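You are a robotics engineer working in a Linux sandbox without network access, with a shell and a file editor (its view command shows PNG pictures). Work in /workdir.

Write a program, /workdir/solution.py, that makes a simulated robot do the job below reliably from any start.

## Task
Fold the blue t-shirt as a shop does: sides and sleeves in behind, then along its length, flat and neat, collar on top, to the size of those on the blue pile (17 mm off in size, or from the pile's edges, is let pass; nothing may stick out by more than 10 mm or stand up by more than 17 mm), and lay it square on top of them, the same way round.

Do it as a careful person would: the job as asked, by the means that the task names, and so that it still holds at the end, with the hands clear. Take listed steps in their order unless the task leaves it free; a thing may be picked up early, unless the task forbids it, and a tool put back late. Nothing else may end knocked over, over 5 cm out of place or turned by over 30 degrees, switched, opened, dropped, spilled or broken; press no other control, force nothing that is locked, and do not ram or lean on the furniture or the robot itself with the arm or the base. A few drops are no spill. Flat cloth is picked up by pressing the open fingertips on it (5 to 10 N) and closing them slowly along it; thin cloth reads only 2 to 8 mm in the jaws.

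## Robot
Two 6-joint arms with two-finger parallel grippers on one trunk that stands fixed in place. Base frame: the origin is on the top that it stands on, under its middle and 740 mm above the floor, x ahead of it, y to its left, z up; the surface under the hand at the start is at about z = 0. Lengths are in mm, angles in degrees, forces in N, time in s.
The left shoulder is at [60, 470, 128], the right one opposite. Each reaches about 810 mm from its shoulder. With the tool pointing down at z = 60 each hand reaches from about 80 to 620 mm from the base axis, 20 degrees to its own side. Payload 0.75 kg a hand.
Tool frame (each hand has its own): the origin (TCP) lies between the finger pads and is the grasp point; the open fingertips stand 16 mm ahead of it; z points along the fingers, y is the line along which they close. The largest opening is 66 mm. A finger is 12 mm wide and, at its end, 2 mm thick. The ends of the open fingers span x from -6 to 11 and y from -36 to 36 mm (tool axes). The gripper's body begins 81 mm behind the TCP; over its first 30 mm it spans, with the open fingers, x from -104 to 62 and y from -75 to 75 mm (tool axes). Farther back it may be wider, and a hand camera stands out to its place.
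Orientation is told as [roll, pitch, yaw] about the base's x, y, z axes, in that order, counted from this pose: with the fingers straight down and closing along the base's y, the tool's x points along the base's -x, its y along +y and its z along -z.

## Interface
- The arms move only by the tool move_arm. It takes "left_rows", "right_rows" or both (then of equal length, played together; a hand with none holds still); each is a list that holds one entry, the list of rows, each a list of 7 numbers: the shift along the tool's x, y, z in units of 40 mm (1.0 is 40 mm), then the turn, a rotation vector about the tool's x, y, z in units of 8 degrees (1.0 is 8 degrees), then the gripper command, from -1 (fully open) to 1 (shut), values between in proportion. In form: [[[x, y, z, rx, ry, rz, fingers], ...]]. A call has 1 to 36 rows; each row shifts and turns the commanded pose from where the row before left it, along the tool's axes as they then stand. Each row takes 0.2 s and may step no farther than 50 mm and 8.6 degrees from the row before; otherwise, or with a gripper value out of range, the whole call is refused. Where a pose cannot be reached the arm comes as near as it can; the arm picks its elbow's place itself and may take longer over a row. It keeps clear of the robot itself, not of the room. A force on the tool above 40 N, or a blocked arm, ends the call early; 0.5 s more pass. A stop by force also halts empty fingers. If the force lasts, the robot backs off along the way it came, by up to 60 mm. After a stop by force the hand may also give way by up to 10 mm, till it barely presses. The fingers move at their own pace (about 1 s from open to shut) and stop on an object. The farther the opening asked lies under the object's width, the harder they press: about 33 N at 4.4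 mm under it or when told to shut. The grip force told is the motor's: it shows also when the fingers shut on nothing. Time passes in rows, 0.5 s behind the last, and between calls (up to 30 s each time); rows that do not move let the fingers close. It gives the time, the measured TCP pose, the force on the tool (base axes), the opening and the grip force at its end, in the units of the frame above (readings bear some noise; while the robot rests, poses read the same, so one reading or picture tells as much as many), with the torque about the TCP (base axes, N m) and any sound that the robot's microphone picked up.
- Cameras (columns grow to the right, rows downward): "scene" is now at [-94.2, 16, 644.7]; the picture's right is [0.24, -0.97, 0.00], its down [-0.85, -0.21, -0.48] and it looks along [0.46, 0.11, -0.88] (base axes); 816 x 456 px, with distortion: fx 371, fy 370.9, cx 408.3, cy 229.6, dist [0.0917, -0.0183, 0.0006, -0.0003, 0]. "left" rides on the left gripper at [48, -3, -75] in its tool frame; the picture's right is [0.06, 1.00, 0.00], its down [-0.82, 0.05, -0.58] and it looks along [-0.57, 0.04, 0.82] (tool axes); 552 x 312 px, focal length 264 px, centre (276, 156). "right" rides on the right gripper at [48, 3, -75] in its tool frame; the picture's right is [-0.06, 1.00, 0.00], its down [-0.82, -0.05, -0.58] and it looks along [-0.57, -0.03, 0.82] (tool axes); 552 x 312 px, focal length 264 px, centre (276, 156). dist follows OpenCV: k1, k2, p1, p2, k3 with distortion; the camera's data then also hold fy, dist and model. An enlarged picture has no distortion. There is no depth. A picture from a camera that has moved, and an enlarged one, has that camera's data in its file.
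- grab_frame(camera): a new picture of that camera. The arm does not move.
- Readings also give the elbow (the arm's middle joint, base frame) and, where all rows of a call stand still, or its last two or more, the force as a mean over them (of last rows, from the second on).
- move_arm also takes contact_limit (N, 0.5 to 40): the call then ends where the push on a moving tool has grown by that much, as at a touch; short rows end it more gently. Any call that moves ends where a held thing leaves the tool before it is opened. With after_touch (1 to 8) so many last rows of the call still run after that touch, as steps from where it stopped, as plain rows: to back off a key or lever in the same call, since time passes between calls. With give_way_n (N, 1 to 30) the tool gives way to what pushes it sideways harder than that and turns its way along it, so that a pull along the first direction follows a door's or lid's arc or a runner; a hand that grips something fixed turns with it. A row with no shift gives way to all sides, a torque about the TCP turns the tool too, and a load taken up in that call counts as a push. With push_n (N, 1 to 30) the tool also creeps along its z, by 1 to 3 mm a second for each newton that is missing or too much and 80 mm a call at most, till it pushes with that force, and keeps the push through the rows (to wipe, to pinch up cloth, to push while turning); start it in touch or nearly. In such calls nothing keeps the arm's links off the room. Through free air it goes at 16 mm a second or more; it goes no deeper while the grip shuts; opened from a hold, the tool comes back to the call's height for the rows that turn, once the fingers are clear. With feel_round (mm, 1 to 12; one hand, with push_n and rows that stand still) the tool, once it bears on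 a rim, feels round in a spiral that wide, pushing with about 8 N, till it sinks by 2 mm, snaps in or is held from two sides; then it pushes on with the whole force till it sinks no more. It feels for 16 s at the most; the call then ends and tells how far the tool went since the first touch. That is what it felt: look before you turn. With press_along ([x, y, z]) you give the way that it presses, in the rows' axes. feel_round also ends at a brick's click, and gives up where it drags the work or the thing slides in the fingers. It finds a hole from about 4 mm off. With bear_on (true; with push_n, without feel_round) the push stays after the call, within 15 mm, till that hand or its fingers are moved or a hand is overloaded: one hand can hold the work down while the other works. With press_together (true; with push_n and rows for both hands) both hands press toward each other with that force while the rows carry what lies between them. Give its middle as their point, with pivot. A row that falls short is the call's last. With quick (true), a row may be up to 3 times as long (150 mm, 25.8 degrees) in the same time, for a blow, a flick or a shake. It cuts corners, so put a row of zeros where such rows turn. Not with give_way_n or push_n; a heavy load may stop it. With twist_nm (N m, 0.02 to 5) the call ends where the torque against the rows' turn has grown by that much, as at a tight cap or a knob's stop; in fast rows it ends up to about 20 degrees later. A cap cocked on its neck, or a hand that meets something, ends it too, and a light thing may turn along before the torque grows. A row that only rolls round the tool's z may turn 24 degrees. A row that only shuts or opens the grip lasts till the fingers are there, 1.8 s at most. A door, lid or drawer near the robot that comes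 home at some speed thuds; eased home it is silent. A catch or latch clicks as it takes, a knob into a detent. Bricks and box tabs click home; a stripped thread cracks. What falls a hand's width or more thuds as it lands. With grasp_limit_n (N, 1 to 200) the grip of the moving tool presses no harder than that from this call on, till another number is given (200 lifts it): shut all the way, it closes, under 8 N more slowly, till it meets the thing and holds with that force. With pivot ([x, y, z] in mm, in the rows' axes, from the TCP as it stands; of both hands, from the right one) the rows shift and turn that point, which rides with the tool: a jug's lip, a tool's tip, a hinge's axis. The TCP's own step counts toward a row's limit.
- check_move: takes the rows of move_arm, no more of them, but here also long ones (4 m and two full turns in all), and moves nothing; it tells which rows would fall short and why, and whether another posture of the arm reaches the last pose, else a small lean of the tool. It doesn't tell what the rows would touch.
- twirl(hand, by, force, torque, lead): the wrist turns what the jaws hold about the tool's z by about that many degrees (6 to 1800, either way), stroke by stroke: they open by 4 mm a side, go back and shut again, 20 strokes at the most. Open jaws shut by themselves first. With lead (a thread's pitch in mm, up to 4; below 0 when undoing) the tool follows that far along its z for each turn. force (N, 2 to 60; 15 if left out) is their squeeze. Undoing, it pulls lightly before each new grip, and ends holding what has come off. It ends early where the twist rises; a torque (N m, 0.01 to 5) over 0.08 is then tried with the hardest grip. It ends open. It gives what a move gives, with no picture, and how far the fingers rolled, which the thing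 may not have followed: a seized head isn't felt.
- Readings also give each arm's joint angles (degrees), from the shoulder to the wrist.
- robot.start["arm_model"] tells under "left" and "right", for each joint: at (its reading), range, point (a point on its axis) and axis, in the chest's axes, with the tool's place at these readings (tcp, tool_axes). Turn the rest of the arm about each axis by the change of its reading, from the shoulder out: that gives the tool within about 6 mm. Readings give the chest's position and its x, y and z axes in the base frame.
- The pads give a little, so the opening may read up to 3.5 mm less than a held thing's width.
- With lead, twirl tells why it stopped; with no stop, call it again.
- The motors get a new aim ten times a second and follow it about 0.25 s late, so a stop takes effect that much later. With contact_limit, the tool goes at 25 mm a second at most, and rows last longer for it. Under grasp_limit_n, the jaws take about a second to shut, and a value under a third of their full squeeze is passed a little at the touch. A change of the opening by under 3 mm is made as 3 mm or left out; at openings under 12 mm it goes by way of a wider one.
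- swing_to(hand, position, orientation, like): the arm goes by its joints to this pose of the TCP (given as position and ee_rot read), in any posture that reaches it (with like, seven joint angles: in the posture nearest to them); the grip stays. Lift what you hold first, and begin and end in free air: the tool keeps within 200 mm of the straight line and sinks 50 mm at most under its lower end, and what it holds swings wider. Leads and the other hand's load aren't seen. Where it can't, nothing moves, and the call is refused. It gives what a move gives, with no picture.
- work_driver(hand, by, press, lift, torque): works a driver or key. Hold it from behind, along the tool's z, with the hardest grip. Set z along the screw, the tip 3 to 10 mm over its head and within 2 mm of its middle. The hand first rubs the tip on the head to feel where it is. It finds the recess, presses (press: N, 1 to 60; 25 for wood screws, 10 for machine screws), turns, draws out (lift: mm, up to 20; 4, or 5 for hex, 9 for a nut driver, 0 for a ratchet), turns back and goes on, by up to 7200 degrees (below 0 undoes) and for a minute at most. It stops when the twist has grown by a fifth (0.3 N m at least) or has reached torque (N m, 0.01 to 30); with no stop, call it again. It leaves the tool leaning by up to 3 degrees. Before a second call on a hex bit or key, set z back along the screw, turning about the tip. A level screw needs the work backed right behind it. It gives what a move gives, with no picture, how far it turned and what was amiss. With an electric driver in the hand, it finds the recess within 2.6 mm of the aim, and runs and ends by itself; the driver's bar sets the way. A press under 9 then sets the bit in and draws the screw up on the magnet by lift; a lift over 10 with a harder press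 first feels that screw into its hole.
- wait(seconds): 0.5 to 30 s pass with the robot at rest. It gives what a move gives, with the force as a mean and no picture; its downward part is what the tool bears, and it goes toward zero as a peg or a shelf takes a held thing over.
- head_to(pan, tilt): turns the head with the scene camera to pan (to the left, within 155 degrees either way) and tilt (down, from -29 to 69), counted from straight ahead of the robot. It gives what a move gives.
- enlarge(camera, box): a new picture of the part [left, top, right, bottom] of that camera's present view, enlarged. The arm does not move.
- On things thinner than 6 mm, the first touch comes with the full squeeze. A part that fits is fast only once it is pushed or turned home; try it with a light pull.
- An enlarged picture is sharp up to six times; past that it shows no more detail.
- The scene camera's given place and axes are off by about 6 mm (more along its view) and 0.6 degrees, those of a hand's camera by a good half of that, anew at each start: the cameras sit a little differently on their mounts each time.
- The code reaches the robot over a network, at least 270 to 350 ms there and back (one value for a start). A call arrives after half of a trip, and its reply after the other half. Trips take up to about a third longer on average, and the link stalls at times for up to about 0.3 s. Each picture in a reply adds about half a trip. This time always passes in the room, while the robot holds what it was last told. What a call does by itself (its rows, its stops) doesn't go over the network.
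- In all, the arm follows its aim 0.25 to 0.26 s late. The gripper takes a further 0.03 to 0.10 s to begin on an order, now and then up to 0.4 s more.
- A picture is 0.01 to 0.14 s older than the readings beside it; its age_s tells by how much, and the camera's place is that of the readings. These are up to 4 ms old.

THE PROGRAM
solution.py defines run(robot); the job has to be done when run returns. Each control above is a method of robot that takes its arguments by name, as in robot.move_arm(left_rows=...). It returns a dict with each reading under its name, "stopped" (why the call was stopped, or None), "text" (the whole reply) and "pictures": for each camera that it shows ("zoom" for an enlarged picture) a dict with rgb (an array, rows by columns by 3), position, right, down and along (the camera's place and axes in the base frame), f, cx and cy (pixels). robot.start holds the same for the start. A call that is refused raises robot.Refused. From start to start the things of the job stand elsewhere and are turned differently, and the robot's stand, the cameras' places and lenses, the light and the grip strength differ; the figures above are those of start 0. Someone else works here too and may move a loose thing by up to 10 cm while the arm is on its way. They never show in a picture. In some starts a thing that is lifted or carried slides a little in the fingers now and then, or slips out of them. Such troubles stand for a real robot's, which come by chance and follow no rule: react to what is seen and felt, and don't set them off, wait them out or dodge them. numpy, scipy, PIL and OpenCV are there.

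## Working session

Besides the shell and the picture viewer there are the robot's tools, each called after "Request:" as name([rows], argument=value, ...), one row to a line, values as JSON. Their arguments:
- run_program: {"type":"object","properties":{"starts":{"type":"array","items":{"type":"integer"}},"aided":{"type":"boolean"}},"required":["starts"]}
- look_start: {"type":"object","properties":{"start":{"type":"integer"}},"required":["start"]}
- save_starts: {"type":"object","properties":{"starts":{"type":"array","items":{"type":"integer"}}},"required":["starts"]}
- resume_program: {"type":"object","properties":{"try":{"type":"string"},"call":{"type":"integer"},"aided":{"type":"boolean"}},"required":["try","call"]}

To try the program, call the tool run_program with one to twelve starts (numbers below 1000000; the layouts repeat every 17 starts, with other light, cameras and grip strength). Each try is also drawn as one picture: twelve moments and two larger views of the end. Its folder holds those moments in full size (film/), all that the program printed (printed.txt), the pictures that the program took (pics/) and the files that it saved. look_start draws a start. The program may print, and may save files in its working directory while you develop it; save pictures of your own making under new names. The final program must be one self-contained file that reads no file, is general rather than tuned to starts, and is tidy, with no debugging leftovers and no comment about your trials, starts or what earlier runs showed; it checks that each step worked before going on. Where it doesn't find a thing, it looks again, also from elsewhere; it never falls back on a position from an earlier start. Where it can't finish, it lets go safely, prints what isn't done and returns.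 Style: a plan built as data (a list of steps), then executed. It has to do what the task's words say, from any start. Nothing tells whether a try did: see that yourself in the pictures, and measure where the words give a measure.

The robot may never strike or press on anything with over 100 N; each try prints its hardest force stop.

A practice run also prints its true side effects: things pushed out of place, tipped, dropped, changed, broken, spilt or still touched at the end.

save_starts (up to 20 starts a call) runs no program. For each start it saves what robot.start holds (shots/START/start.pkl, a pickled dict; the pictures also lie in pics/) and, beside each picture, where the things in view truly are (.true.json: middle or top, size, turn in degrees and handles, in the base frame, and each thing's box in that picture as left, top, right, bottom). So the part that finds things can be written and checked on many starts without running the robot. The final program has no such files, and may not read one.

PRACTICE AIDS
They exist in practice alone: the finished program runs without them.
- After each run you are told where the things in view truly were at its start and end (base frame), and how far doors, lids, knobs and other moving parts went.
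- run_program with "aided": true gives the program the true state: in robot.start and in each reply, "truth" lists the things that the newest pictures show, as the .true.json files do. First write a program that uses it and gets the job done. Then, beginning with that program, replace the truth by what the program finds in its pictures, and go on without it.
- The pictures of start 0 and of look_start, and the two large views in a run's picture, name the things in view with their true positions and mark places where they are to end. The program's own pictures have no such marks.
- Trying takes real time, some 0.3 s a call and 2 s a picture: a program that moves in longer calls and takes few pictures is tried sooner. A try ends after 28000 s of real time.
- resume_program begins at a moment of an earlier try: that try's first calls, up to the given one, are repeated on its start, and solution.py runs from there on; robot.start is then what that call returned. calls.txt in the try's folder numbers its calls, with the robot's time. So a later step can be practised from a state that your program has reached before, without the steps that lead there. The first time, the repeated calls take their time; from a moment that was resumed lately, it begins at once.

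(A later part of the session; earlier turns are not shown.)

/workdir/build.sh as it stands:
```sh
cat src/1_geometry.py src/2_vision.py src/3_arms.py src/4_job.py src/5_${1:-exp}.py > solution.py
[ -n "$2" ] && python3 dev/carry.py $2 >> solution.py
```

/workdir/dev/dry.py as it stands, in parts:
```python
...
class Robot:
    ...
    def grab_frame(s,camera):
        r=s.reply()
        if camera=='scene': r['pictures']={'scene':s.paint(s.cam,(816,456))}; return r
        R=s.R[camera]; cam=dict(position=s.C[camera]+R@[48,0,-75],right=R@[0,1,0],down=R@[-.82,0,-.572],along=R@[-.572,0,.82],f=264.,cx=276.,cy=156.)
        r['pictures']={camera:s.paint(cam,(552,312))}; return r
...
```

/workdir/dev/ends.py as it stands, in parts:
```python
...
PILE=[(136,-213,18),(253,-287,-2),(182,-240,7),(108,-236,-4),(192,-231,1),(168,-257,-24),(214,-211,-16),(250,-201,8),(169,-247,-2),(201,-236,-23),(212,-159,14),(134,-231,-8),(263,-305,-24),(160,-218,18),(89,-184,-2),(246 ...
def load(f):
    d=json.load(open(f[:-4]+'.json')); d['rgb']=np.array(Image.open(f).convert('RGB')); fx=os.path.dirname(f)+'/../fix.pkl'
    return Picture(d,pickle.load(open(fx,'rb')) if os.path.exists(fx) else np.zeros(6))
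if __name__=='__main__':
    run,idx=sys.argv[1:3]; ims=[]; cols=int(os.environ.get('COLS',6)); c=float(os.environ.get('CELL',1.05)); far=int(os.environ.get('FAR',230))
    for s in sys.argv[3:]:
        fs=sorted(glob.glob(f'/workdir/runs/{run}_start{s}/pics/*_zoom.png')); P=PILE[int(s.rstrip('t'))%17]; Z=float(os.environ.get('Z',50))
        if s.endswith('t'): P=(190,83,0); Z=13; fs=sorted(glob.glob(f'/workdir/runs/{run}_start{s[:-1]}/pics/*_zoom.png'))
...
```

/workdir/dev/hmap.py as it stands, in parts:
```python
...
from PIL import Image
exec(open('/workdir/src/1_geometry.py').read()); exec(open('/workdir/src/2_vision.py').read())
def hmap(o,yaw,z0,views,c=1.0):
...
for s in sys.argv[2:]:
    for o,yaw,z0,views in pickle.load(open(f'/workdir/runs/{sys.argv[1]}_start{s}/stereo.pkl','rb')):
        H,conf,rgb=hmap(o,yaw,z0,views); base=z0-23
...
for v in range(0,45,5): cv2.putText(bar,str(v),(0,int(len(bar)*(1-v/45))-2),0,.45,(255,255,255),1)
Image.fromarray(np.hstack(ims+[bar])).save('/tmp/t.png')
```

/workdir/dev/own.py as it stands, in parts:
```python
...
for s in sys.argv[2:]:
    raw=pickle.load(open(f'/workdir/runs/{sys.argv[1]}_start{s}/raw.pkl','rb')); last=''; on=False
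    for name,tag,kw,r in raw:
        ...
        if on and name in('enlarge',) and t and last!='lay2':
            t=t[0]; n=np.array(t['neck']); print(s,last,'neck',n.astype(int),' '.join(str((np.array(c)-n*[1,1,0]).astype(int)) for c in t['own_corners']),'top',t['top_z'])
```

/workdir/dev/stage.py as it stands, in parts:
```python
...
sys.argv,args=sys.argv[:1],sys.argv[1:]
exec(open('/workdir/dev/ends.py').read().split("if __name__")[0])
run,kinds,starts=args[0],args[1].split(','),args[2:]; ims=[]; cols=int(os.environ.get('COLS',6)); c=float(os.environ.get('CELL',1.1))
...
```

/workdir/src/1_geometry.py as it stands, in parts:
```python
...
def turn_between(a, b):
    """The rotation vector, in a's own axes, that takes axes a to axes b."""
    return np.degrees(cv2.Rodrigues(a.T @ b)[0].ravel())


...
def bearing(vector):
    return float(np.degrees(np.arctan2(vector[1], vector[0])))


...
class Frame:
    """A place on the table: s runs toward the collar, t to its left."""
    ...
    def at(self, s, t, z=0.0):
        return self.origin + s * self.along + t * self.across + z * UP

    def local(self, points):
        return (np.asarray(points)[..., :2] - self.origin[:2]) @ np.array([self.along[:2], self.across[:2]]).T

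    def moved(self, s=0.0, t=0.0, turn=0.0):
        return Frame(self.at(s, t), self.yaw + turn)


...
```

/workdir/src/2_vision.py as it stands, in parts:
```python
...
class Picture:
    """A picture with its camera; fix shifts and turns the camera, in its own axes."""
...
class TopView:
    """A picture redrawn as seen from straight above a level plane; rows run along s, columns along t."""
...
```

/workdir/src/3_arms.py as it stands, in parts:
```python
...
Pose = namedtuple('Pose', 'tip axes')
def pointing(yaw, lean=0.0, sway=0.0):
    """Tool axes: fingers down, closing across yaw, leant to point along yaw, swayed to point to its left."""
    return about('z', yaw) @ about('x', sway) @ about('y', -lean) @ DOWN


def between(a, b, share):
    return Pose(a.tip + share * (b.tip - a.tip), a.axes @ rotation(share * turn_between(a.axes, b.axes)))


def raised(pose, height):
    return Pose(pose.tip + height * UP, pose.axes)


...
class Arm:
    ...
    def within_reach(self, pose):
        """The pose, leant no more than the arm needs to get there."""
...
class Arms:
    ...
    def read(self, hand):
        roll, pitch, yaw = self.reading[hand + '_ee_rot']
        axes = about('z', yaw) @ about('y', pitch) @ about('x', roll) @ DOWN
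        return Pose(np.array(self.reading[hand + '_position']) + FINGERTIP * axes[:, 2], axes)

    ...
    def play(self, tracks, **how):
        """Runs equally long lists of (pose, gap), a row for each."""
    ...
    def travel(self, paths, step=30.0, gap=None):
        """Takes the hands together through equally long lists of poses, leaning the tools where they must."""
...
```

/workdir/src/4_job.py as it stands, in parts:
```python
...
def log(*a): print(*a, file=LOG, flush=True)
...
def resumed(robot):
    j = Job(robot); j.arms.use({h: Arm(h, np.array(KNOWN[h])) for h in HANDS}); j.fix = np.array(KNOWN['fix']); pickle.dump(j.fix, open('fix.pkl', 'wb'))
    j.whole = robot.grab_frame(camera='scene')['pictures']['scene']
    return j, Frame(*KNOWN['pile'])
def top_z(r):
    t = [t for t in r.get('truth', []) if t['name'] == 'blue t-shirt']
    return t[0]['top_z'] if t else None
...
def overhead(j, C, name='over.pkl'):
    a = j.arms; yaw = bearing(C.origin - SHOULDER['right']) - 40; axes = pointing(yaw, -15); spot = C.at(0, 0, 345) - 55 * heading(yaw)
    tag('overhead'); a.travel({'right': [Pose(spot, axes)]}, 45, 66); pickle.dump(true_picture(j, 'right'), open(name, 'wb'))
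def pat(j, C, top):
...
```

Request:
run_program(starts=[0,1,2,3,4,5,6,7,9,10,11,15], aided=true)

```text
start 0: the program ran to its end; ended at 200 s after 110 calls; force stops 0; side effects: none; picture: runs/014_start0/film.png
truly, at the start (base frame, mm): blue t-shirt middle [290.0, 169.0, 2.0], its own corners (two of the hem, then the upper outer ends) [[40.0, 306.0, 2.0], [80.0, -24.0, 2.0], [434.0, -68.0, 3.0], [374.0, 433.0, 3.0]], the middle of its top edge [491.0, 193.0, 2.0], 100% lying open; folded blue t-shirt middle [136.0, -213.0, 31.0], turned -72.0 degrees; folded blue t-shirt middle [150.0, -214.0, 10.0], turned -74.0 degrees
truly, at the end (base frame, mm): blue t-shirt middle [146.0, -218.0, 51.0], its own corners (two of the hem, then the upper outer ends) [[221.0, -130.0, 49.0], [243.0, -236.0, 52.0], [202.0, -189.0, 48.0], [203.0, -163.0, 49.0]], the middle of its top edge [253.0, -203.0, 38.0], 32% lying open; folded blue t-shirt middle [128.0, -222.0, 31.0], turned -72.0 degrees; folded blue t-shirt middle [146.0, -217.0, 10.0], turned -74.0 degrees
0 190 42 w l3.3/20 r3.3/20 edge 196 199 strip: o=[124.0, 97.7] yaw=0.2 L=442 w0=197 w1=203 out=2 skew=-5
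w l6.3/21 r6.0/22 short 68 start 128 aside 0
top 84.0 75.0

start 1: the program ran to its end; ended at 196 s after 105 calls; force stops 0; side effects: none; picture: runs/014_start1/film.png
truly, at the start (base frame, mm): blue t-shirt middle [291.0, 87.0, 2.0], its own corners (two of the hem, then the upper outer ends) [[37.0, 216.0, 2.0], [87.0, -113.0, 2.0], [443.0, -145.0, 3.0], [366.0, 354.0, 3.0]], the middle of its top edge [492.0, 118.0, 2.0], 100% lying open; folded blue t-shirt middle [253.0, -287.0, 31.0], turned -92.0 degrees; folded blue t-shirt middle [263.0, -297.0, 10.0], turned -94.0 degrees
truly, at the end (base frame, mm): blue t-shirt middle [244.0, -292.0, 54.0], its own corners (two of the hem, then the upper outer ends) [[334.0, -248.0, 48.0], [300.0, -351.0, 53.0], [296.0, -276.0, 61.0], [287.0, -315.0, 47.0]], the middle of its top edge [355.0, -283.0, 43.0], 28% lying open; folded blue t-shirt middle [253.0, -287.0, 31.0], turned -92.0 degrees; folded blue t-shirt middle [263.0, -297.0, 10.0], turned -94.0 degrees
1 190 58 w l2.9/31 r3.4/27 edge 191 178 strip: o=[125.9, 95.8] yaw=-0.6 L=441 w0=192 w1=176 out=2 skew=-5
w l6.2/28 r5.3/26 short 0 start 106 aside 2
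top 86.0 74.0

start 2: the program ran to its end; ended at 198 s after 106 calls; force stops 0; side effects: none; picture: runs/014_start2/film.png
truly, at the start (base frame, mm): blue t-shirt middle [279.0, 216.0, 2.0], its own corners (two of the hem, then the upper outer ends) [[16.0, 328.0, 2.0], [90.0, 3.0, 2.0], [446.0, -5.0, 3.0], [335.0, 488.0, 3.0]], the middle of its top edge [477.0, 261.0, 2.0], 100% lying open; folded blue t-shirt middle [182.0, -240.0, 31.0], turned -83.0 degrees; folded blue t-shirt middle [196.0, -242.0, 10.0], turned -86.0 degrees
truly, at the end (base frame, mm): blue t-shirt middle [176.0, -251.0, 54.0], its own corners (two of the hem, then the upper outer ends) [[237.0, -207.0, 52.0], [283.0, -311.0, 46.0], [246.0, -230.0, 49.0], [236.0, -243.0, 52.0]], the middle of its top edge [288.0, -241.0, 43.0], 30% lying open; folded blue t-shirt middle [182.0, -240.0, 31.0], turned -83.0 degrees; folded blue t-shirt middle [196.0, -242.0, 10.0], turned -86.0 degrees
4 190 50 w l3.3/20 r3.6/21 edge 179 193 strip: o=[122.0, 86.7] yaw=1.1 L=443 w0=184 w1=201 out=6 skew=-7
w l5.9/19 r5.6/21 short 0 start 128 aside 0
top 81.0 77.0

start 3: the program ran to its end; ended at 208 s after 109 calls; force stops 0; side effects: none; picture: runs/014_start3/film.png
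truly, at the start (base frame, mm): blue t-shirt middle [299.0, 110.0, 2.0], its own corners (two of the hem, then the upper outer ends) [[81.0, 295.0, 2.0], [55.0, -37.0, 2.0], [394.0, -150.0, 3.0], [433.0, 353.0, 3.0]], the middle of its top edge [501.0, 95.0, 2.0], 100% lying open; folded blue t-shirt middle [108.0, -236.0, 31.0], turned -94.0 degrees; folded blue t-shirt middle [117.0, -249.0, 10.0], turned -97.0 degrees
truly, at the end (base frame, mm): blue t-shirt middle [109.0, -243.0, 51.0], its own corners (two of the hem, then the upper outer ends) [[197.0, -202.0, 52.0], [187.0, -337.0, 49.0], [180.0, -240.0, 48.0], [162.0, -270.0, 47.0]], the middle of its top edge [223.0, -250.0, 39.0], 32% lying open; folded blue t-shirt middle [108.0, -236.0, 31.0], turned -94.0 degrees; folded blue t-shirt middle [117.0, -249.0, 10.0], turned -97.0 degrees
3 190 58 w l3.3/32 r3.3/32 edge 189 178 strip: o=[126.7, 95.3] yaw=-1.3 L=442 w0=187 w1=187 out=2 skew=-7
w l6.7/24 r5.5/27 short 66 start 128 aside 0
top 82.0 71.0

start 4: the program ran to its end; ended at 185 s after 104 calls; force stops 0; side effects: none; picture: runs/014_start4/film.png
truly, at the start (base frame, mm): blue t-shirt middle [276.0, 220.0, 2.0], its own corners (two of the hem, then the upper outer ends) [[2.0, 301.0, 2.0], [112.0, -14.0, 2.0], [467.0, 20.0, 3.0], [301.0, 496.0, 3.0]], the middle of its top edge [467.0, 287.0, 2.0], 100% lying open; folded blue t-shirt middle [192.0, -231.0, 31.0], turned -89.0 degrees; folded blue t-shirt middle [203.0, -239.0, 10.0], turned -92.0 degrees
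truly, at the end (base frame, mm): blue t-shirt middle [184.0, -241.0, 51.0], its own corners (two of the hem, then the upper outer ends) [[278.0, -162.0, 49.0], [287.0, -331.0, 48.0], [243.0, -232.0, 52.0], [245.0, -219.0, 47.0]], the middle of its top edge [293.0, -246.0, 44.0], 31% lying open; folded blue t-shirt middle [192.0, -231.0, 31.0], turned -89.0 degrees; folded blue t-shirt middle [203.0, -239.0, 10.0], turned -92.0 degrees
4 190 50 w l2.9/29 r3.2/30 edge 188 190 strip: o=[121.1, 91.0] yaw=0.4 L=450 w0=196 w1=193 out=2 skew=-11
w l5.4/27 r6.1/25 short 0 start 128 aside 0
top 87.0 75.0

start 5: the program ran to its end; ended at 197 s after 105 calls; force stops 0; side effects: none; picture: runs/014_start5/film.png
truly, at the start (base frame, mm): blue t-shirt middle [277.0, 122.0, 2.0], its own corners (two of the hem, then the upper outer ends) [[9.0, 220.0, 2.0], [98.0, -101.0, 2.0], [455.0, -91.0, 3.0], [320.0, 395.0, 3.0]], the middle of its top edge [472.0, 176.0, 2.0], 100% lying open; folded blue t-shirt middle [168.0, -257.0, 31.0], turned -114.0 degrees; folded blue t-shirt middle [173.0, -264.0, 10.0], turned -117.0 degrees
truly, at the end (base frame, mm): blue t-shirt middle [160.0, -265.0, 53.0], its own corners (two of the hem, then the upper outer ends) [[270.0, -279.0, 47.0], [221.0, -385.0, 50.0], [221.0, -266.0, 61.0], [183.0, -308.0, 51.0]], the middle of its top edge [261.0, -300.0, 46.0], 29% lying open; folded blue t-shirt middle [168.0, -257.0, 31.0], turned -114.0 degrees; folded blue t-shirt middle [173.0, -264.0, 10.0], turned -117.0 degrees
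5 190 50 w l3.9/6 r4.6/9 edge 193 177 strip: o=[125.7, 99.6] yaw=-1.9 L=450 w0=190 w1=182 out=2 skew=-10
w l7.4/10 r7.1/10 short 0 start 128 aside 0
top 79.0 71.0

start 6: the program ran to its end; ended at 207 s after 110 calls; force stops 0; side effects: none; picture: runs/014_start6/film.png
truly, at the start (base frame, mm): blue t-shirt middle [293.0, 178.0, 2.0], its own corners (two of the hem, then the upper outer ends) [[46.0, 321.0, 2.0], [79.0, -11.0, 2.0], [431.0, -62.0, 2.0], [383.0, 440.0, 3.0]], the middle of its top edge [495.0, 197.0, 2.0], 100% lying open; folded blue t-shirt middle [214.0, -211.0, 31.0], turned -106.0 degrees; folded blue t-shirt middle [221.0, -222.0, 10.0], turned -108.0 degrees
truly, at the end (base frame, mm): blue t-shirt middle [202.0, -211.0, 53.0], its own corners (two of the hem, then the upper outer ends) [[305.0, -192.0, 47.0], [236.0, -278.0, 55.0], [260.0, -202.0, 55.0], [254.0, -244.0, 50.0]], the middle of its top edge [315.0, -240.0, 43.0], 31% lying open; folded blue t-shirt middle [214.0, -211.0, 31.0], turned -106.0 degrees; folded blue t-shirt middle [221.0, -222.0, 10.0], turned -108.0 degrees
6 190 42 w l3.0/32 r3.2/32 edge 189 182 strip: o=[124.0, 94.6] yaw=-0.6 L=438 w0=193 w1=188 out=2 skew=-3
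w l5.7/28 r6.2/27 short 0 start 128 aside 0
top 81.0 76.0

start 7: the program ran to its end; ended at 197 s after 105 calls; force stops 0; side effects: none; picture: runs/014_start7/film.png
truly, at the start (base frame, mm): blue t-shirt middle [289.0, 208.0, 2.0], its own corners (two of the hem, then the upper outer ends) [[24.0, 313.0, 2.0], [105.0, -10.0, 2.0], [462.0, -9.0, 3.0], [339.0, 480.0, 3.0]], the middle of its top edge [486.0, 257.0, 2.0], 100% lying open; folded blue t-shirt middle [250.0, -201.0, 31.0], turned -82.0 degrees; folded blue t-shirt middle [264.0, -202.0, 10.0], turned -85.0 degrees
truly, at the end (base frame, mm): blue t-shirt middle [244.0, -215.0, 50.0], its own corners (two of the hem, then the upper outer ends) [[326.0, -147.0, 55.0], [322.0, -302.0, 10.0], [318.0, -215.0, 49.0], [303.0, -193.0, 47.0]], the middle of its top edge [357.0, -197.0, 43.0], 31% lying open; folded blue t-shirt middle [250.0, -201.0, 31.0], turned -82.0 degrees; folded blue t-shirt middle [264.0, -202.0, 10.0], turned -85.0 degrees
7 200 50 w l3.5/20 r3.2/20 edge 192 192 strip: o=[125.9, 92.9] yaw=-0.0 L=444 w0=196 w1=204 out=2 skew=-5
w l5.8/20 r5.4/20 short 0 start 128 aside 0
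top 88.0 74.0

start 9: the program ran to its end; ended at 193 s after 106 calls; force stops 0; side effects: none; picture: runs/014_start9/film.png
truly, at the start (base frame, mm): blue t-shirt middle [286.0, 111.0, 2.0], its own corners (two of the hem, then the upper outer ends) [[18.0, 209.0, 2.0], [107.0, -112.0, 2.0], [464.0, -102.0, 3.0], [329.0, 384.0, 3.0]], the middle of its top edge [481.0, 165.0, 2.0], 100% lying open; folded blue t-shirt middle [201.0, -236.0, 31.0], turned -113.0 degrees; folded blue t-shirt middle [206.0, -242.0, 10.0], turned -115.0 degrees
truly, at the end (base frame, mm): blue t-shirt middle [193.0, -240.0, 52.0], its own corners (two of the hem, then the upper outer ends) [[293.0, -221.0, 51.0], [231.0, -356.0, 43.0], [254.0, -243.0, 54.0], [240.0, -255.0, 53.0]], the middle of its top edge [302.0, -286.0, 43.0], 32% lying open; folded blue t-shirt middle [201.0, -235.0, 31.0], turned -113.0 degrees; folded blue t-shirt middle [206.0, -242.0, 10.0], turned -115.0 degrees
9 190 42 w l4.0/4 r6.2/3 edge 203 191 strip: o=[124.6, 102.7] yaw=-0.8 L=440 w0=204 w1=186 out=8 skew=-6
w l7.2/13 r7.0/10 short 0 start 128 aside 0
top 80.0 73.0

start 10: the program ran to its end; ended at 194 s after 104 calls; force stops 0; side effects: none; picture: runs/014_start10/film.png
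truly, at the start (base frame, mm): blue t-shirt middle [284.0, 219.0, 2.0], its own corners (two of the hem, then the upper outer ends) [[12.0, 307.0, 2.0], [114.0, -10.0, 2.0], [470.0, 14.0, 3.0], [316.0, 494.0, 3.0]], the middle of its top edge [477.0, 281.0, 2.0], 100% lying open; folded blue t-shirt middle [212.0, -159.0, 31.0], turned -76.0 degrees; folded blue t-shirt middle [226.0, -158.0, 10.0], turned -79.0 degrees
truly, at the end (base frame, mm): blue t-shirt middle [206.0, -176.0, 52.0], its own corners (two of the hem, then the upper outer ends) [[266.0, -104.0, 52.0], [319.0, -217.0, 46.0], [249.0, -142.0, 60.0], [256.0, -145.0, 50.0]], the middle of its top edge [315.0, -162.0, 43.0], 30% lying open; folded blue t-shirt middle [212.0, -159.0, 31.0], turned -76.0 degrees; folded blue t-shirt middle [226.0, -158.0, 10.0], turned -79.0 degrees
10 190 58 w l3.4/28 r3.4/31 edge 191 186 strip: o=[120.1, 94.0] yaw=-0.5 L=442 w0=198 w1=192 out=3 skew=-13
w l5.9/25 r5.6/29 short 0 start 128 aside 0
top 84.0 74.0

start 11: the program ran to its end; ended at 201 s after 111 calls; force stops 0; side effects: none; picture: runs/014_start11/film.png
truly, at the start (base frame, mm): blue t-shirt middle [288.0, 166.0, 2.0], its own corners (two of the hem, then the upper outer ends) [[18.0, 258.0, 2.0], [115.0, -61.0, 2.0], [471.0, -42.0, 3.0], [324.0, 441.0, 3.0]], the middle of its top edge [482.0, 225.0, 2.0], 100% lying open; folded blue t-shirt middle [134.0, -231.0, 31.0], turned -98.0 degrees; folded blue t-shirt middle [143.0, -246.0, 10.0], turned -101.0 degrees
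truly, at the end (base frame, mm): blue t-shirt middle [139.0, -251.0, 47.0], its own corners (two of the hem, then the upper outer ends) [[244.0, -191.0, 49.0], [205.0, -354.0, 25.0], [200.0, -278.0, 47.0], [231.0, -212.0, 51.0]], the middle of its top edge [247.0, -286.0, 35.0], 34% lying open; folded blue t-shirt middle [134.0, -231.0, 31.0], turned -98.0 degrees; folded blue t-shirt middle [143.0, -246.0, 10.0], turned -101.0 degrees
11 200 58 w l3.3/20 r3.3/21 edge 200 205 strip: o=[127.1, 95.4] yaw=0.4 L=443 w0=211 w1=214 out=5 skew=3
w l5.6/22 r5.0/22 short 40 start 128 aside 0
top 87.0 76.0

start 15: the program ran to its end; ended at 203 s after 108 calls; force stops 0; side effects: none; picture: runs/014_start15/film.png
truly, at the start (base frame, mm): blue t-shirt middle [276.0, 142.0, 2.0], its own corners (two of the hem, then the upper outer ends) [[15.0, 257.0, 2.0], [84.0, -69.0, 2.0], [441.0, -81.0, 3.0], [336.0, 413.0, 3.0]], the middle of its top edge [474.0, 184.0, 2.0], 100% lying open; folded blue t-shirt middle [246.0, -283.0, 31.0], turned -63.0 degrees; folded blue t-shirt middle [258.0, -289.0, 10.0], turned -66.0 degrees
truly, at the end (base frame, mm): blue t-shirt middle [240.0, -293.0, 52.0], its own corners (two of the hem, then the upper outer ends) [[314.0, -208.0, 52.0], [361.0, -288.0, 50.0], [275.0, -246.0, 53.0], [285.0, -289.0, 47.0]], the middle of its top edge [335.0, -244.0, 48.0], 29% lying open; folded blue t-shirt middle [245.0, -283.0, 31.0], turned -63.0 degrees; folded blue t-shirt middle [258.0, -289.0, 10.0], turned -66.0 degrees
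15 190 50 w l3.2/25 r3.2/29 edge 181 187 strip: o=[122.5, 86.3] yaw=0.8 L=452 w0=187 w1=192 out=3 skew=-9
w l5.4/28 r6.1/26 short 4 start 128 aside 0
top 84.0 74.0
```

```bash
cd /workdir && cat > dev/over.py <<'E'
"""over.py run starts... : the overhead picture in the true pile frame"""
import sys,pickle,os,numpy as np,cv2
from PIL import Image
exec(open('/workdir/src/1_geometry.py').read()); exec(open('/workdir/src/2_vision.py').read())
ims=[]; c=float(os.environ.get('CELL',1.05)); cols=int(os.environ.get('COLS',6))
for s in sys.argv[2:]:
    d=f'/workdir/runs/{sys.argv[1]}_start{s}'; raw=pickle.load(open(d+'/raw.pkl','rb')); T=[r[3]['truth'] for r in raw if len(r[3].get('truth',[]))>2][-1]
    P=max([t for t in T if t['name'].startswith('folded')],key=lambda t:t['centre'][2]); F=Frame(P['centre'],P['yaw']+90); S=[t for t in T if t['name']=='blue t-shirt'][0]
    for name in os.environ.get('PICS','over').split(','):
        im=TopView(Picture(pickle.load(open(f'{d}/{name}.pkl','rb'))),F,(-145,150),(-140,140),float(os.environ.get('Z',52)),c).rgb.copy()
        px=lambda s_,t_:(int((t_+140)/c),int((s_+145)/c))
        cv2.rectangle(im,px(-114.5,-94.5),px(114.5,94.5),(255,255,0),1)
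        for k,col in(('corners',(0,255,0)),('own_corners',(255,0,255))):
            for p in S[k]: cv2.circle(im,px(*F.local(np.array(p))),2,col,-1)
        im=im[::-1,::-1].copy(); cv2.putText(im,f"{s} top {S['top_z']:.0f}",(4,16),0,.55,(255,255,255),2); ims.append(im)
while len(ims)%cols: ims.append(ims[0]*0)
Image.fromarray(np.vstack([np.hstack(ims[i:i+cols]) for i in range(0,len(ims),cols)])).save('/tmp/t.png')
E
python3 dev/over.py 014 0 6 9 2 4 5 15 7 1 3 10 11
```

```text
(no output)
```

View /tmp/t.png

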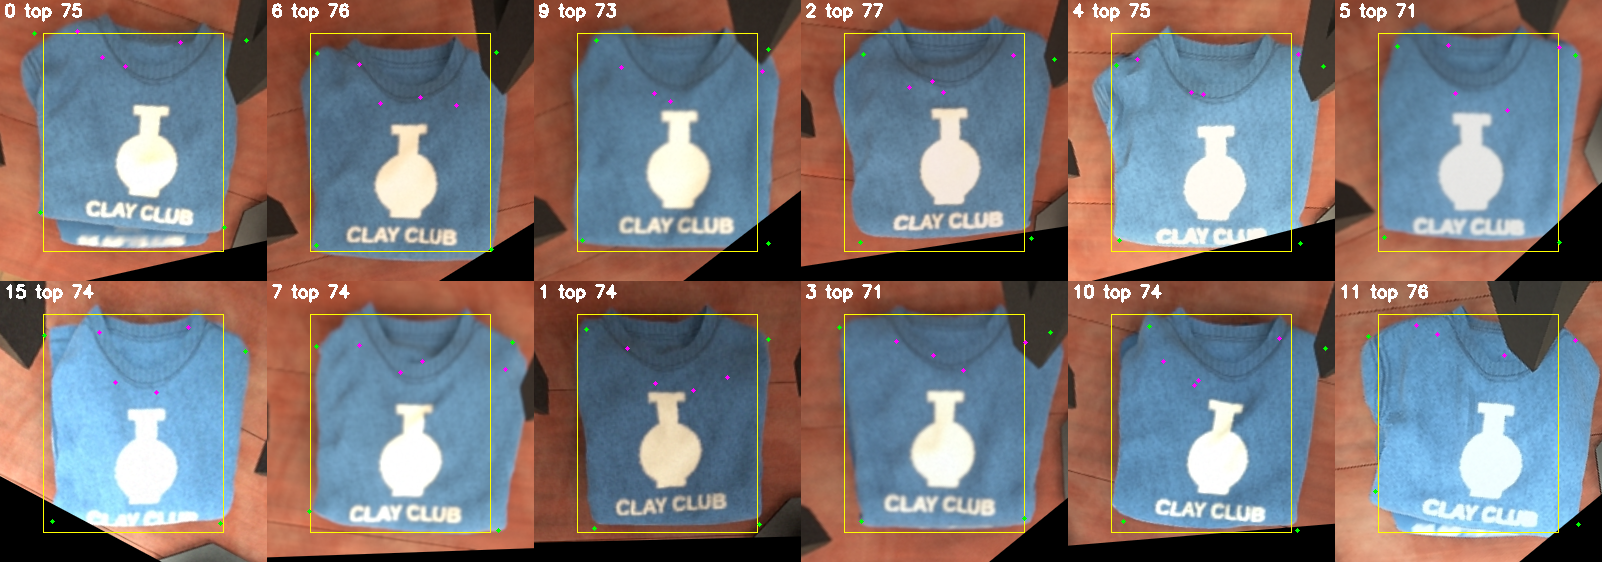

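```bash
cd /workdir && cat > dev/gap.py <<'E'
"""gap.py run starts: distance between the hem corners / sleeve tips at each stage"""
import sys,pickle,numpy as np
for s in sys.argv[2:]:
    raw=pickle.load(open(f'/workdir/runs/{sys.argv[1]}_start{s}/raw.pkl','rb')); last=''; on=False; out={}
    for name,tag,kw,r in raw:
        if name=='move_arm' and tag not in('arrive','park','up','stereo','overhead'): last=tag
        on|=last=='lay2'
        t=[t for t in r.get('truth',[]) if t['name']=='blue t-shirt']
        if on and name in('enlarge','grab_frame') and t and last not in('lay2','firm','drag'):
            c=np.array(t[0]['own_corners']); key=last if last not in out or last in('pat',) else last+'2'
            out[key]=f"{np.linalg.norm(c[0]-c[1]):.0f}/{np.linalg.norm(c[2]-c[3]):.0f}"
    print(s,' '.join(f'{k} {v}' for k,v in out.items() if k!='open22'))
E
python3 dev/gap.py 014 0 6 9 2 4 5 15 7 1 3 10 11; echo; python3 dev/gap.py 012 4 2 10 6 7 8 9 0 3 1 11 13; echo; python3 dev/gap.py 011 0 1 3 4 5 10 11 12 13 14 15 16; grep -n "^    # \|VARIANTS\b.*=" dev/exp3.py dev/exp5.py dev/exp6.py | head -20
```

```text
0 open 80/80 lift 99/14 carry 96/16 lay 104/18 open2 106/26 pat 108/26
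6 open 80/90 lift 100/53 carry 82/58 lay 107/43 open2 109/43 pat 111/43
9 open 100/95 lift 119/20 carry 100/25 lay 144/18 open2 145/18 pat 149/18
2 open 63/86 lift 92/27 carry 85/28 lay 112/20 open2 112/18 pat 114/17
4 open 107/93 lift 136/15 carry 119/9 lay 158/13 open2 159/13 pat 169/14
5 open 59/103 lift 103/60 carry 84/69 lay 116/58 open2 117/57 pat 117/58
15 open 61/102 lift 74/43 carry 64/44 lay 89/45 open2 90/45 pat 93/45
7 open 83/79 lift 133/20 carry 124/17 lay 163/24 open2 162/24 pat 161/27
1 open 64/120 lift 106/66 carry 81/49 lay 99/43 open2 100/43 pat 109/42
3 open 58/112 lift 116/35 carry 87/38 lay 124/32 open2 130/34 pat 135/35
10 open 81/96 lift 114/39 carry 115/35 lay 122/17 open2 122/17 pat 125/13
11 open 102/58 lift 154/61 carry 132/52 lay 168/65 open2 169/70 pat 169/73

4 open 70/121 lift 63/62 carry 73/56 lay 87/69 open2 90/70
2 open 50/130 lift 95/71 carry 96/77 lay 104/76 open2 105/78
10 open 36/122 lift 51/60 carry 55/59 lay 78/52 open2 83/55
6 open 19/128 lift 32/81 carry 29/87 lay 62/73 open2 64/69
7 open 33/123 lift 59/93 carry 58/92 lay 76/85 open2 76/86
8 open 28/123 lift 65/92 carry 66/90 lay 81/64 open2 84/64
9 open 56/111 lift 119/39 carry 118/56 lay 121/59 open2 122/60
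0 open 33/142 lift 58/77 carry 63/55 lay 77/55 open2 76/54
3 open 35/136 lift 36/129 carry 26/120 lay 26/120 open2 26/120
1 open 48/152 lift 57/117 carry 56/106 lay 52/102 open2 53/103
11 open 39/140 lift 51/116 carry 55/97 lay 63/70 open2 64/71
13 open 26/137 lift 28/132 carry 22/116 lay 22/119 open2 22/120

0 open 32/115 lift 74/82 carry 85/79 lay 99/77 open2 95/76
1 open 28/157 lift 59/101 carry 76/95 lay 92/100 open2 92/99
3 open 16/155 lift 83/84 carry 76/76 lay 91/74 open2 93/75
4 open 45/137 lift 99/68 carry 104/62 lay 131/64 open2 132/64
5 open 34/135 lift 141/84 carry 126/76 lay 164/72 open2 165/73
10 open 39/133 lift 103/68 carry 110/60 lay 118/55 open2 119/59
11 open 33/116 lift 91/49 carry 95/45 lay 110/36 open2 114/33
12 open 22/141 lift 115/83 carry 102/92 lay 111/60 open2 112/62
13 open 11/120 lift 85/64 carry 93/64 lay 99/59 open2 106/55
14 open 17/151 lift 57/92 carry 61/99 lay 71/95 open2 72/94
15 open 44/116 lift 102/42 carry 116/33 lay 138/22 open2 139/22
16 open 19/138 lift 101/82 carry 109/75 lay 129/68 open2 132/66
dev/exp5.py:106:    # sides
dev/exp5.py:120:    # length
dev/exp5.py:145:    # transfer
dev/exp5.py:162:VARIANTS = {None: None}
dev/exp5.py:164:    VARIANTS[k] = dict(grip=(GA, GB, GC)[n % 3], f=(6, 10)[n // 3 % 2], sway=(25, 0)[n // 6], dl=(12, 24)[n % 2], x2=0)
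dev/exp6.py:134:    # sides
dev/exp6.py:149:    # length
dev/exp6.py:184:VARIANTS = {None: dict(gap=64, inset=44, mode='A')}
dev/exp6.py:186:    VARIANTS[k] = dict(gap=(64, 64, 52)[n % 3], inset=(44, 30)[n // 2 % 2], mode='AB'[n % 2])
```

```bash
cd /workdir && cat > dev/where.py <<'E'
"""where.py run starts: centroid, neck and corners in the true pile frame at the late stages"""
import sys,pickle,re,numpy as np
exec(open('/workdir/src/1_geometry.py').read())
for s in sys.argv[2:]:
    d=f'/workdir/runs/{sys.argv[1]}_start{s}'; raw=pickle.load(open(d+'/raw.pkl','rb')); last=''; out={}
    T=[r[3]['truth'] for r in raw if len(r[3].get('truth',[]))>2][0]; P=max([t for t in T if t['name'].startswith('folded')],key=lambda t:t['centre'][2]); F=Frame(P['centre'],P['yaw']+90)
    L=[l for l in open(d+'/log.txt') if l.startswith('pile')][0]; c=eval(re.findall(r'\[[^\]]*\]',L)[0]); w=L.split(']')[1].split()
    f=lambda p:'%d,%d'%tuple(np.round(F.local(np.array(p))))
    for name,tag,kw,r in raw:
        if name=='move_arm' and tag not in('arrive','park','up','stereo','overhead'): last=tag
        t=[t for t in r.get('truth',[]) if t['name']=='blue t-shirt']
        if name=='enlarge' and t and last in('lay','open','pat'): t=t[0]; k=F.local(np.array(t['corners'])); near=k[np.argsort(k[:,0])[:2]]; near=near[np.argsort(-near[:,1])]; out[last]=f"c {f(t['centre'])} n {f(t['neck'])} e {near[:,0].mean():.0f},{near[0,1]:.0f}/{near[1,1]:.0f}"
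    print(s,'est',f(c),round(float(w[0])-F.yaw,1),'%.0fx%.0f'%(float(w[1]),float(w[2])),'|',' | '.join(out.values()))
E
python3 dev/where.py 014 0 6 9 2 4 5 15 7 1 3 10 11
```

```text
0 est -7,0 0.5 220x179 | c 9,-7 n 116,-26 e -88,91/-103 | c 64,25 n 156,15 e -19,117/-72 | c 8,-8 n 114,-27 e -92,91/-101
6 est -8,-3 0.2 223x178 | c -12,-1 n 105,3 e -108,88/-95 | c -10,-2 n 110,-1 e -96,88/-91 | c -12,-3 n 105,0 e -110,89/-96
9 est -1,0 1.4 222x178 | c -6,-5 n 110,-2 e -102,94/-99 | c -5,-4 n 110,-2 e -90,94/-97 | c -6,-7 n 113,-7 e -104,90/-105
2 est 11,-2 0.7 219x179 | c -8,-8 n 103,-9 e -98,79/-99 | c -7,-8 n 104,-11 e -85,80/-97 | c -7,-10 n 105,-14 e -102,78/-102
4 est 10,2 0.9 219x177 | c -7,-9 n 101,-18 e -100,88/-104 | c -4,-9 n 105,-19 e -80,90/-104 | c -8,-10 n 101,-17 e -104,86/-104
5 est 4,-4 0.4 220x179 | c -3,-10 n 105,-2 e -98,88/-94 | c -2,-10 n 104,-1 e -85,90/-94 | c -4,-11 n 102,-1 e -102,88/-96
15 est 9,-7 -0.6 220x184 | c -9,-6 n 99,-3 e -100,85/-90 | c -5,-6 n 103,-7 e -83,86/-92 | c -10,-6 n 97,-6 e -104,86/-91
7 est -2,-5 0.3 220x178 | c -8,-12 n 106,-9 e -98,97/-100 | c -6,-12 n 110,-12 e -92,88/-97 | c -8,-13 n 107,-11 e -102,96/-102
1 est 1,-3 0.7 223x178 | c -8,-5 n 100,7 e -104,78/-96 | c -8,-6 n 101,4 e -90,79/-93 | c -9,-5 n 102,8 e -108,77/-97
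3 est -6,-5 -0.0 219x178 | c 3,-6 n 117,-3 e -92,82/-91 | c 59,16 n 142,24 e -24,100/-76 | c 1,-7 n 116,-6 e -101,77/-94
10 est 3,-3 -0.0 220x178 | c -10,-13 n 96,-24 e -96,91/-99 | c -8,-14 n 98,-24 e -85,79/-97 | c -10,-15 n 99,-28 e -107,82/-101
11 est -12,-7 0.4 219x178 | c 8,-17 n 119,-36 e -85,99/-114 | c 37,2 n 132,-7 e -41,114/-94 | c 8,-19 n 120,-39 e -89,98/-115
```

```bash
cd /workdir && cat > /tmp/lay.py <<'E'
import sys,glob,pickle,os,numpy as np,cv2
args=sys.argv[1:]; sys.argv=sys.argv[:1]
exec(open('/workdir/dev/ends.py').read().split("if __name__")[0])
ims=[];c=1.3
for s in args[2:]:
    d=f'/workdir/runs/{args[0]}_start{s}'; raw=pickle.load(open(d+'/raw.pkl','rb')); zs=sorted(glob.glob(d+'/pics/*_zoom.png')); tags=[]; last=''
    for name,tag,kw,r in raw:
        if name=='move_arm' and tag not in('arrive','park','up'): last=tag
        if name=='enlarge': tags.append(last)
    f=[f for f,t in zip(zs,tags) if t==args[1]][-1]; P=PILE[int(s)%17]
    im=TopView(load(f),Frame(P[:2],P[2]),(-150,200),(-170,170),60,c).rgb.copy(); px=lambda s_,t_:(int((t_+170)/c),int((s_+150)/c))
    cv2.rectangle(im,px(-114.5,-94.5),px(114.5,94.5),(255,255,0),1); im=im[::-1,::-1].copy(); cv2.putText(im,s,(4,16),0,.55,(255,255,255),2); ims.append(im)
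Image.fromarray(np.vstack([np.hstack(ims[i:i+6]) for i in range(0,len(ims),6)])).save('/tmp/t.png')
E
python3 /tmp/lay.py 014 lay 0 6 9 2 4 5 15 7 1 3 10 11
```

```text
(no output)
```

View /tmp/t.png

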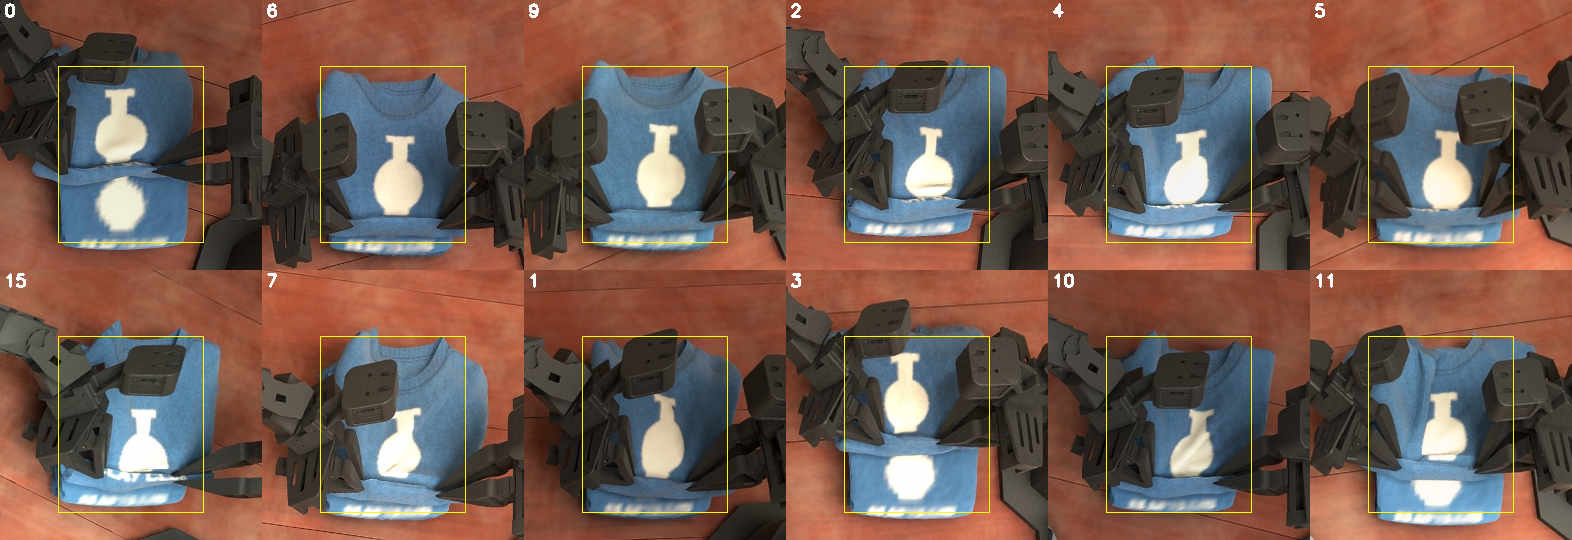

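```bash
cd /workdir && cat > dev/skew.py <<'E'
"""skew.py run starts: lateral place of hem middle / neck / sleeve middle relative to the hands, strip > hang > laid"""
import sys,pickle,re,numpy as np
exec(open('/workdir/src/1_geometry.py').read())
for s in sys.argv[2:]:
    d=f'/workdir/runs/{sys.argv[1]}_start{s}'; raw=pickle.load(open(d+'/raw.pkl','rb')); L=open(d+'/log.txt').read().split('\n')
    st=[l for l in L if l.startswith('strip')][0]; S=Frame(eval(re.findall(r'\[[^\]]*\]',st)[0]),float(re.findall(r'yaw=(\S+)',st)[0]))
    held=eval(re.findall(r'\{.*\}',[l for l in L if l.startswith('held')][-1])[0])
    def hands(tag):
        i=max(n for n,l in enumerate(L) if l.startswith(tag+' n=')); P={}
        while True:
            l=L[i]
            if l.startswith('   ') and 'aim=' in l: v=re.findall(r'\[[^\]]*\]',l); P[l.split()[0]]=np.array(eval(v[0]))+eval(v[1])
            elif not l.startswith((tag,'arrive','   ')): break
            i+=1
        return P
    last=''; out=[]; seen=set()
    for name,tag,kw,r in raw:
        if name=='move_arm' and tag not in('arrive','park','up','stereo','overhead'): last=tag
        t=[t for t in r.get('truth',[]) if t['name']=='blue t-shirt']
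        if t and name in('enlarge','grab_frame') and last in('open','lift','carry','lay') and last not in seen:
            seen.add(last); t=t[0]; c=np.array(t['own_corners']); F=S; dz=0
            if last!='open': P=hands(last); v=P['l']-P['r']; F=Frame((P['l']+P['r'])/2,bearing(v)-90).moved(0,-(held['left'][1]+held['right'][1])/2); dz=v[2]
            out.append(f"{last} h{F.local(c[:2].mean(0))[1]:+.0f} n{F.local(np.array(t['neck']))[1]:+.0f}"+(f" dz{dz:+.0f}" if last!='open' else ''))
    print(s,'d=%.0f ds=%+.0f'%(held['left'][1]-held['right'][1],held['left'][0]-held['right'][0]),' | '.join(out))
E
python3 dev/skew.py 014 0 6 9 2 4 5 15 7 1 3 10 11; echo; python3 dev/skew.py 012 4 2 10 6 7 8;echo; python3 dev/skew.py 011 0 1 3 4 5 10 11 13 14 15 16
```

```text
0 d=101 ds=-1 open h+6 n-2 | lift h+3 n-19 dz-0 | carry h-1 n-24 dz-2 | lay h+8 n-12 dz-1
6 d=94 ds=+0 open h-13 n+8 | lift h-1 n+3 dz+3 | carry h-8 n-4 dz-8 | lay h-2 n+5 dz+1
9 d=99 ds=-0 open h-10 n-1 | lift h-11 n-5 dz+0 | carry h-26 n+3 dz-1 | lay h-22 n-2 dz+3
2 d=80 ds=-2 open h-2 n-11 | lift h-20 n-11 dz+2 | carry h-24 n-16 dz-4 | lay h-24 n-10 dz+4
4 d=82 ds=+1 open h-14 n-5 | lift h-9 n-11 dz-3 | carry h-16 n-6 dz+2 | lay h-8 n-13 dz+1
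5 d=73 ds=+2 open h-4 n+9 | lift h-11 n+12 dz+2 | carry h-41 n-13 dz-13 | lay h-30 n+6 dz+0
15 d=78 ds=+0 open h-1 n+3 | lift h+2 n-10 dz+5 | carry h-13 n-24 dz-9 | lay h+5 n+11 dz-1
7 d=86 ds=+1 open h-4 n+11 | lift h-32 n+1 dz-0 | carry h-33 n-5 dz-6 | lay h-27 n-3 dz-1
1 d=56 ds=+2 open h-7 n+8 | lift h-3 n+22 dz+3 | carry h-18 n+16 dz+1 | lay h+3 n+23 dz+3
3 d=57 ds=-0 open h-6 n+7 | lift h-16 n+6 dz+4 | carry h-29 n-8 dz-4 | lay h-10 n+14 dz+2
10 d=66 ds=-3 open h+2 n+3 | lift h-14 n-22 dz+0 | carry h-11 n-18 dz+2 | lay h-12 n-20 dz-1
11 d=84 ds=+2 open h+2 n+2 | lift h-12 n-7 dz+3 | carry h-25 n-19 dz-4 | lay h-6 n-6 dz+4

4 d=42 ds=-3 open h-20 n-4 | lift h-4 n+4 dz+2 | carry h-32 n-21 dz-6 | lay h-13 n+9 dz+3
2 d=44 ds=-1 open h-8 n-2 | lift h+3 n-4 dz-0 | carry h-14 n-18 dz-2 | lay h-9 n-7 dz+2
10 d=42 ds=+1 open h-3 n-2 | lift h-17 n-15 dz+1 | carry h-32 n-26 dz-0 | lay h-19 n+12 dz+2
6 d=42 ds=-1 open h-14 n+6 | lift h+11 n+1 dz-1 | carry h-17 n-13 dz-2 | lay h-0 n+11 dz+1
7 d=62 ds=+1 open h-6 n+8 | lift h-25 n-3 dz+1 | carry h-47 n-23 dz-1 | lay h-31 n-2 dz-1
8 d=72 ds=-1 open h-10 n+7 | lift h-7 n+11 dz-1 | carry h-29 n-8 dz-9 | lay h-9 n+4 dz+2

0 d=98 ds=+0 open h+6 n-5 | lift h+2 n-6 dz+5 | carry h-21 n-26 dz+1 | lay h-15 n-6 dz+2
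1 d=89 ds=+1 open h-17 n+3 | lift h-9 n+13 dz+3 | carry h-30 n+10 dz-5 | lay h-17 n+10 dz-0
3 d=78 ds=+2 open h-4 n+13 | lift h-5 n+1 dz-4 | carry h-33 n-14 dz-4 | lay h+1 n+22 dz+5
4 d=94 ds=+3 open h-8 n-6 | lift h-21 n-4 dz+2 | carry h-43 n-13 dz-2 | lay h-38 n+7 dz+2
5 d=94 ds=+4 open h+5 n+8 | lift h+13 n+4 dz+2 | carry h-23 n-10 dz-2 | lay h-4 n+4 dz+5
10 d=94 ds=-0 open h+3 n+8 | lift h+20 n+8 dz+5 | carry h-1 n-7 dz-1 | lay h+20 n+11 dz+3
11 d=100 ds=+2 open h+10 n+10 | lift h-17 n-14 dz-4 | carry h-38 n-21 dz-4 | lay h-10 n+9 dz+5
13 d=90 ds=+0 open h-10 n+6 | lift h-17 n-8 dz+2 | carry h-35 n-13 dz-0 | lay h-19 n+13 dz+1
14 d=89 ds=+1 open h-9 n+7 | lift h-5 n-4 dz-2 | carry h-16 n-5 dz+4 | lay h-7 n+7 dz+5
15 d=106 ds=-0 open h-5 n+0 | lift h-16 n-11 dz+1 | carry h-29 n-15 dz+0 | lay h-17 n-2 dz-0
16 d=76 ds=+3 open h-2 n+3 | lift h+11 n+5 dz+0 | carry h-11 n+5 dz+4 | lay h-12 n+11 dz+1
```

```bash
cd /workdir && python3 - <<'E'
import pickle
raw=pickle.load(open('runs/014_start4/raw.pkl','rb'))
print([(i,n,t) for i,(n,t,k,r) in enumerate(raw)][76:92])
E
sed -n '84,88p' runs/014_start4/calls.txt
cat >> src/4_job.py <<'E'
def sweep(a, hand, keys, gap):
    track, last = [], a.aim[hand]
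    for p, step in keys:
        n = int(max(np.linalg.norm(p.tip - last.tip) / step, np.linalg.norm(turn_between(last.axes, p.axes)) / 6)) + 1
        track += [between(last, p, (i + 1) / n) for i in range(n)]; last = p
    a.play({hand: [(p, gap) for p in track]})
def tuck(j, C, top, edge, places):
    a = j.arms; axes = pointing(C.yaw + 90); keys = []
    for side, s in places:
        P = lambda t, z: a.arm['right'].within_reach(Pose(C.at(s, side * (t + 8), top + z), axes))
        keys += [(P(138, 70), 45), (P(138, 70), 45), (P(138, -8), 35), (P(138, -8), 35), (P(104, -8), 15), (P(95, 5), 10), (P(edge, 5), 10), (P(edge, 5), 10), (P(edge, 5), 10), (P(edge + 22, 10), 20), (P(edge + 22, 70), 35)]
    tag('tuck'); a.travel({'right': [raised(keys[0][0], 50)]}, 45, 36); sweep(a, 'right', keys, 36)


E
sed -i 's/spot = C.at(0, 0, 345) - 55 \* heading(yaw)/spot = C.at(0, 0, 370) - 95 * heading(yaw)/' src/4_job.py
cat > src/5_pat.py <<'E'
def attempt(robot):
    j, C = resumed(robot); a = j.arms; C = Frame((192, -231), 1); z = lambda: print(top_z(robot.grab_frame(camera='scene')), end=' ')
    places = [(-1, -62), (-1, 10), (-1, 78), (1, 78), (1, 10)]
    overhead(j, C, 'a.pkl'); z()
    tuck(j, C, 42, 80, places); overhead(j, C, 'b.pkl'); z()
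    pat(j, C, 42); overhead(j, C, 'c.pkl'); z()
    tuck(j, C, 42, 84, places); overhead(j, C, 'd.pkl'); z()
E
sh build.sh pat 014_start4
```

```text
[(76, 'grab_frame', 'arrive'), (77, 'move_arm', 'lay'), (78, 'move_arm', 'arrive'), (79, 'move_arm', 'arrive'), (80, 'enlarge', 'arrive'), (81, 'move_arm', 'open'), (82, 'move_arm', 'up'), (83, 'move_arm', 'park'), (84, 'enlarge', 'park'), (85, 'grab_frame', 'park'), (86, 'move_arm', 'pat'), (87, 'move_arm', 'pat'), (88, 'move_arm', 'pat'), (89, 'move_arm', 'pat'), (90, 'move_arm', 'overhead'), (91, 'grab_frame', 'overhead')]
84 143.0 s enlarge
85 143.5 s grab_frame
86 147.5 s move_arm
87 155.6 s move_arm
88 163.7 s move_arm
```

Request:
resume_program(try="014_start4", call=85, aided=true)

```text
start 4: the program ran to its end; ended at 193 s after 21 calls; force stops 0; side effects: none; picture: runs/015_start4/film.png
truly, at the start (base frame, mm): blue t-shirt middle [276.0, 220.0, 2.0], its own corners (two of the hem, then the upper outer ends) [[2.0, 301.0, 2.0], [112.0, -14.0, 2.0], [467.0, 20.0, 3.0], [301.0, 496.0, 3.0]], the middle of its top edge [467.0, 287.0, 2.0], 100% lying open; folded blue t-shirt middle [192.0, -231.0, 31.0], turned -89.0 degrees; folded blue t-shirt middle [203.0, -239.0, 10.0], turned -92.0 degrees
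truly, at the end (base frame, mm): blue t-shirt middle [184.0, -242.0, 51.0], its own corners (two of the hem, then the upper outer ends) [[278.0, -163.0, 52.0], [287.0, -332.0, 49.0], [243.0, -233.0, 51.0], [245.0, -219.0, 47.0]], the middle of its top edge [291.0, -246.0, 43.0], 31% lying open; folded blue t-shirt middle [192.0, -231.0, 31.0], turned -89.0 degrees; folded blue t-shirt middle [203.0, -239.0, 10.0], turned -92.0 degrees
87.0 87.0 75.0 75.0
```

```bash
cd /workdir && PICS=a,b,c,d COLS=4 CELL=0.8 python3 dev/over.py 015 4
```

```text
(no output)
```

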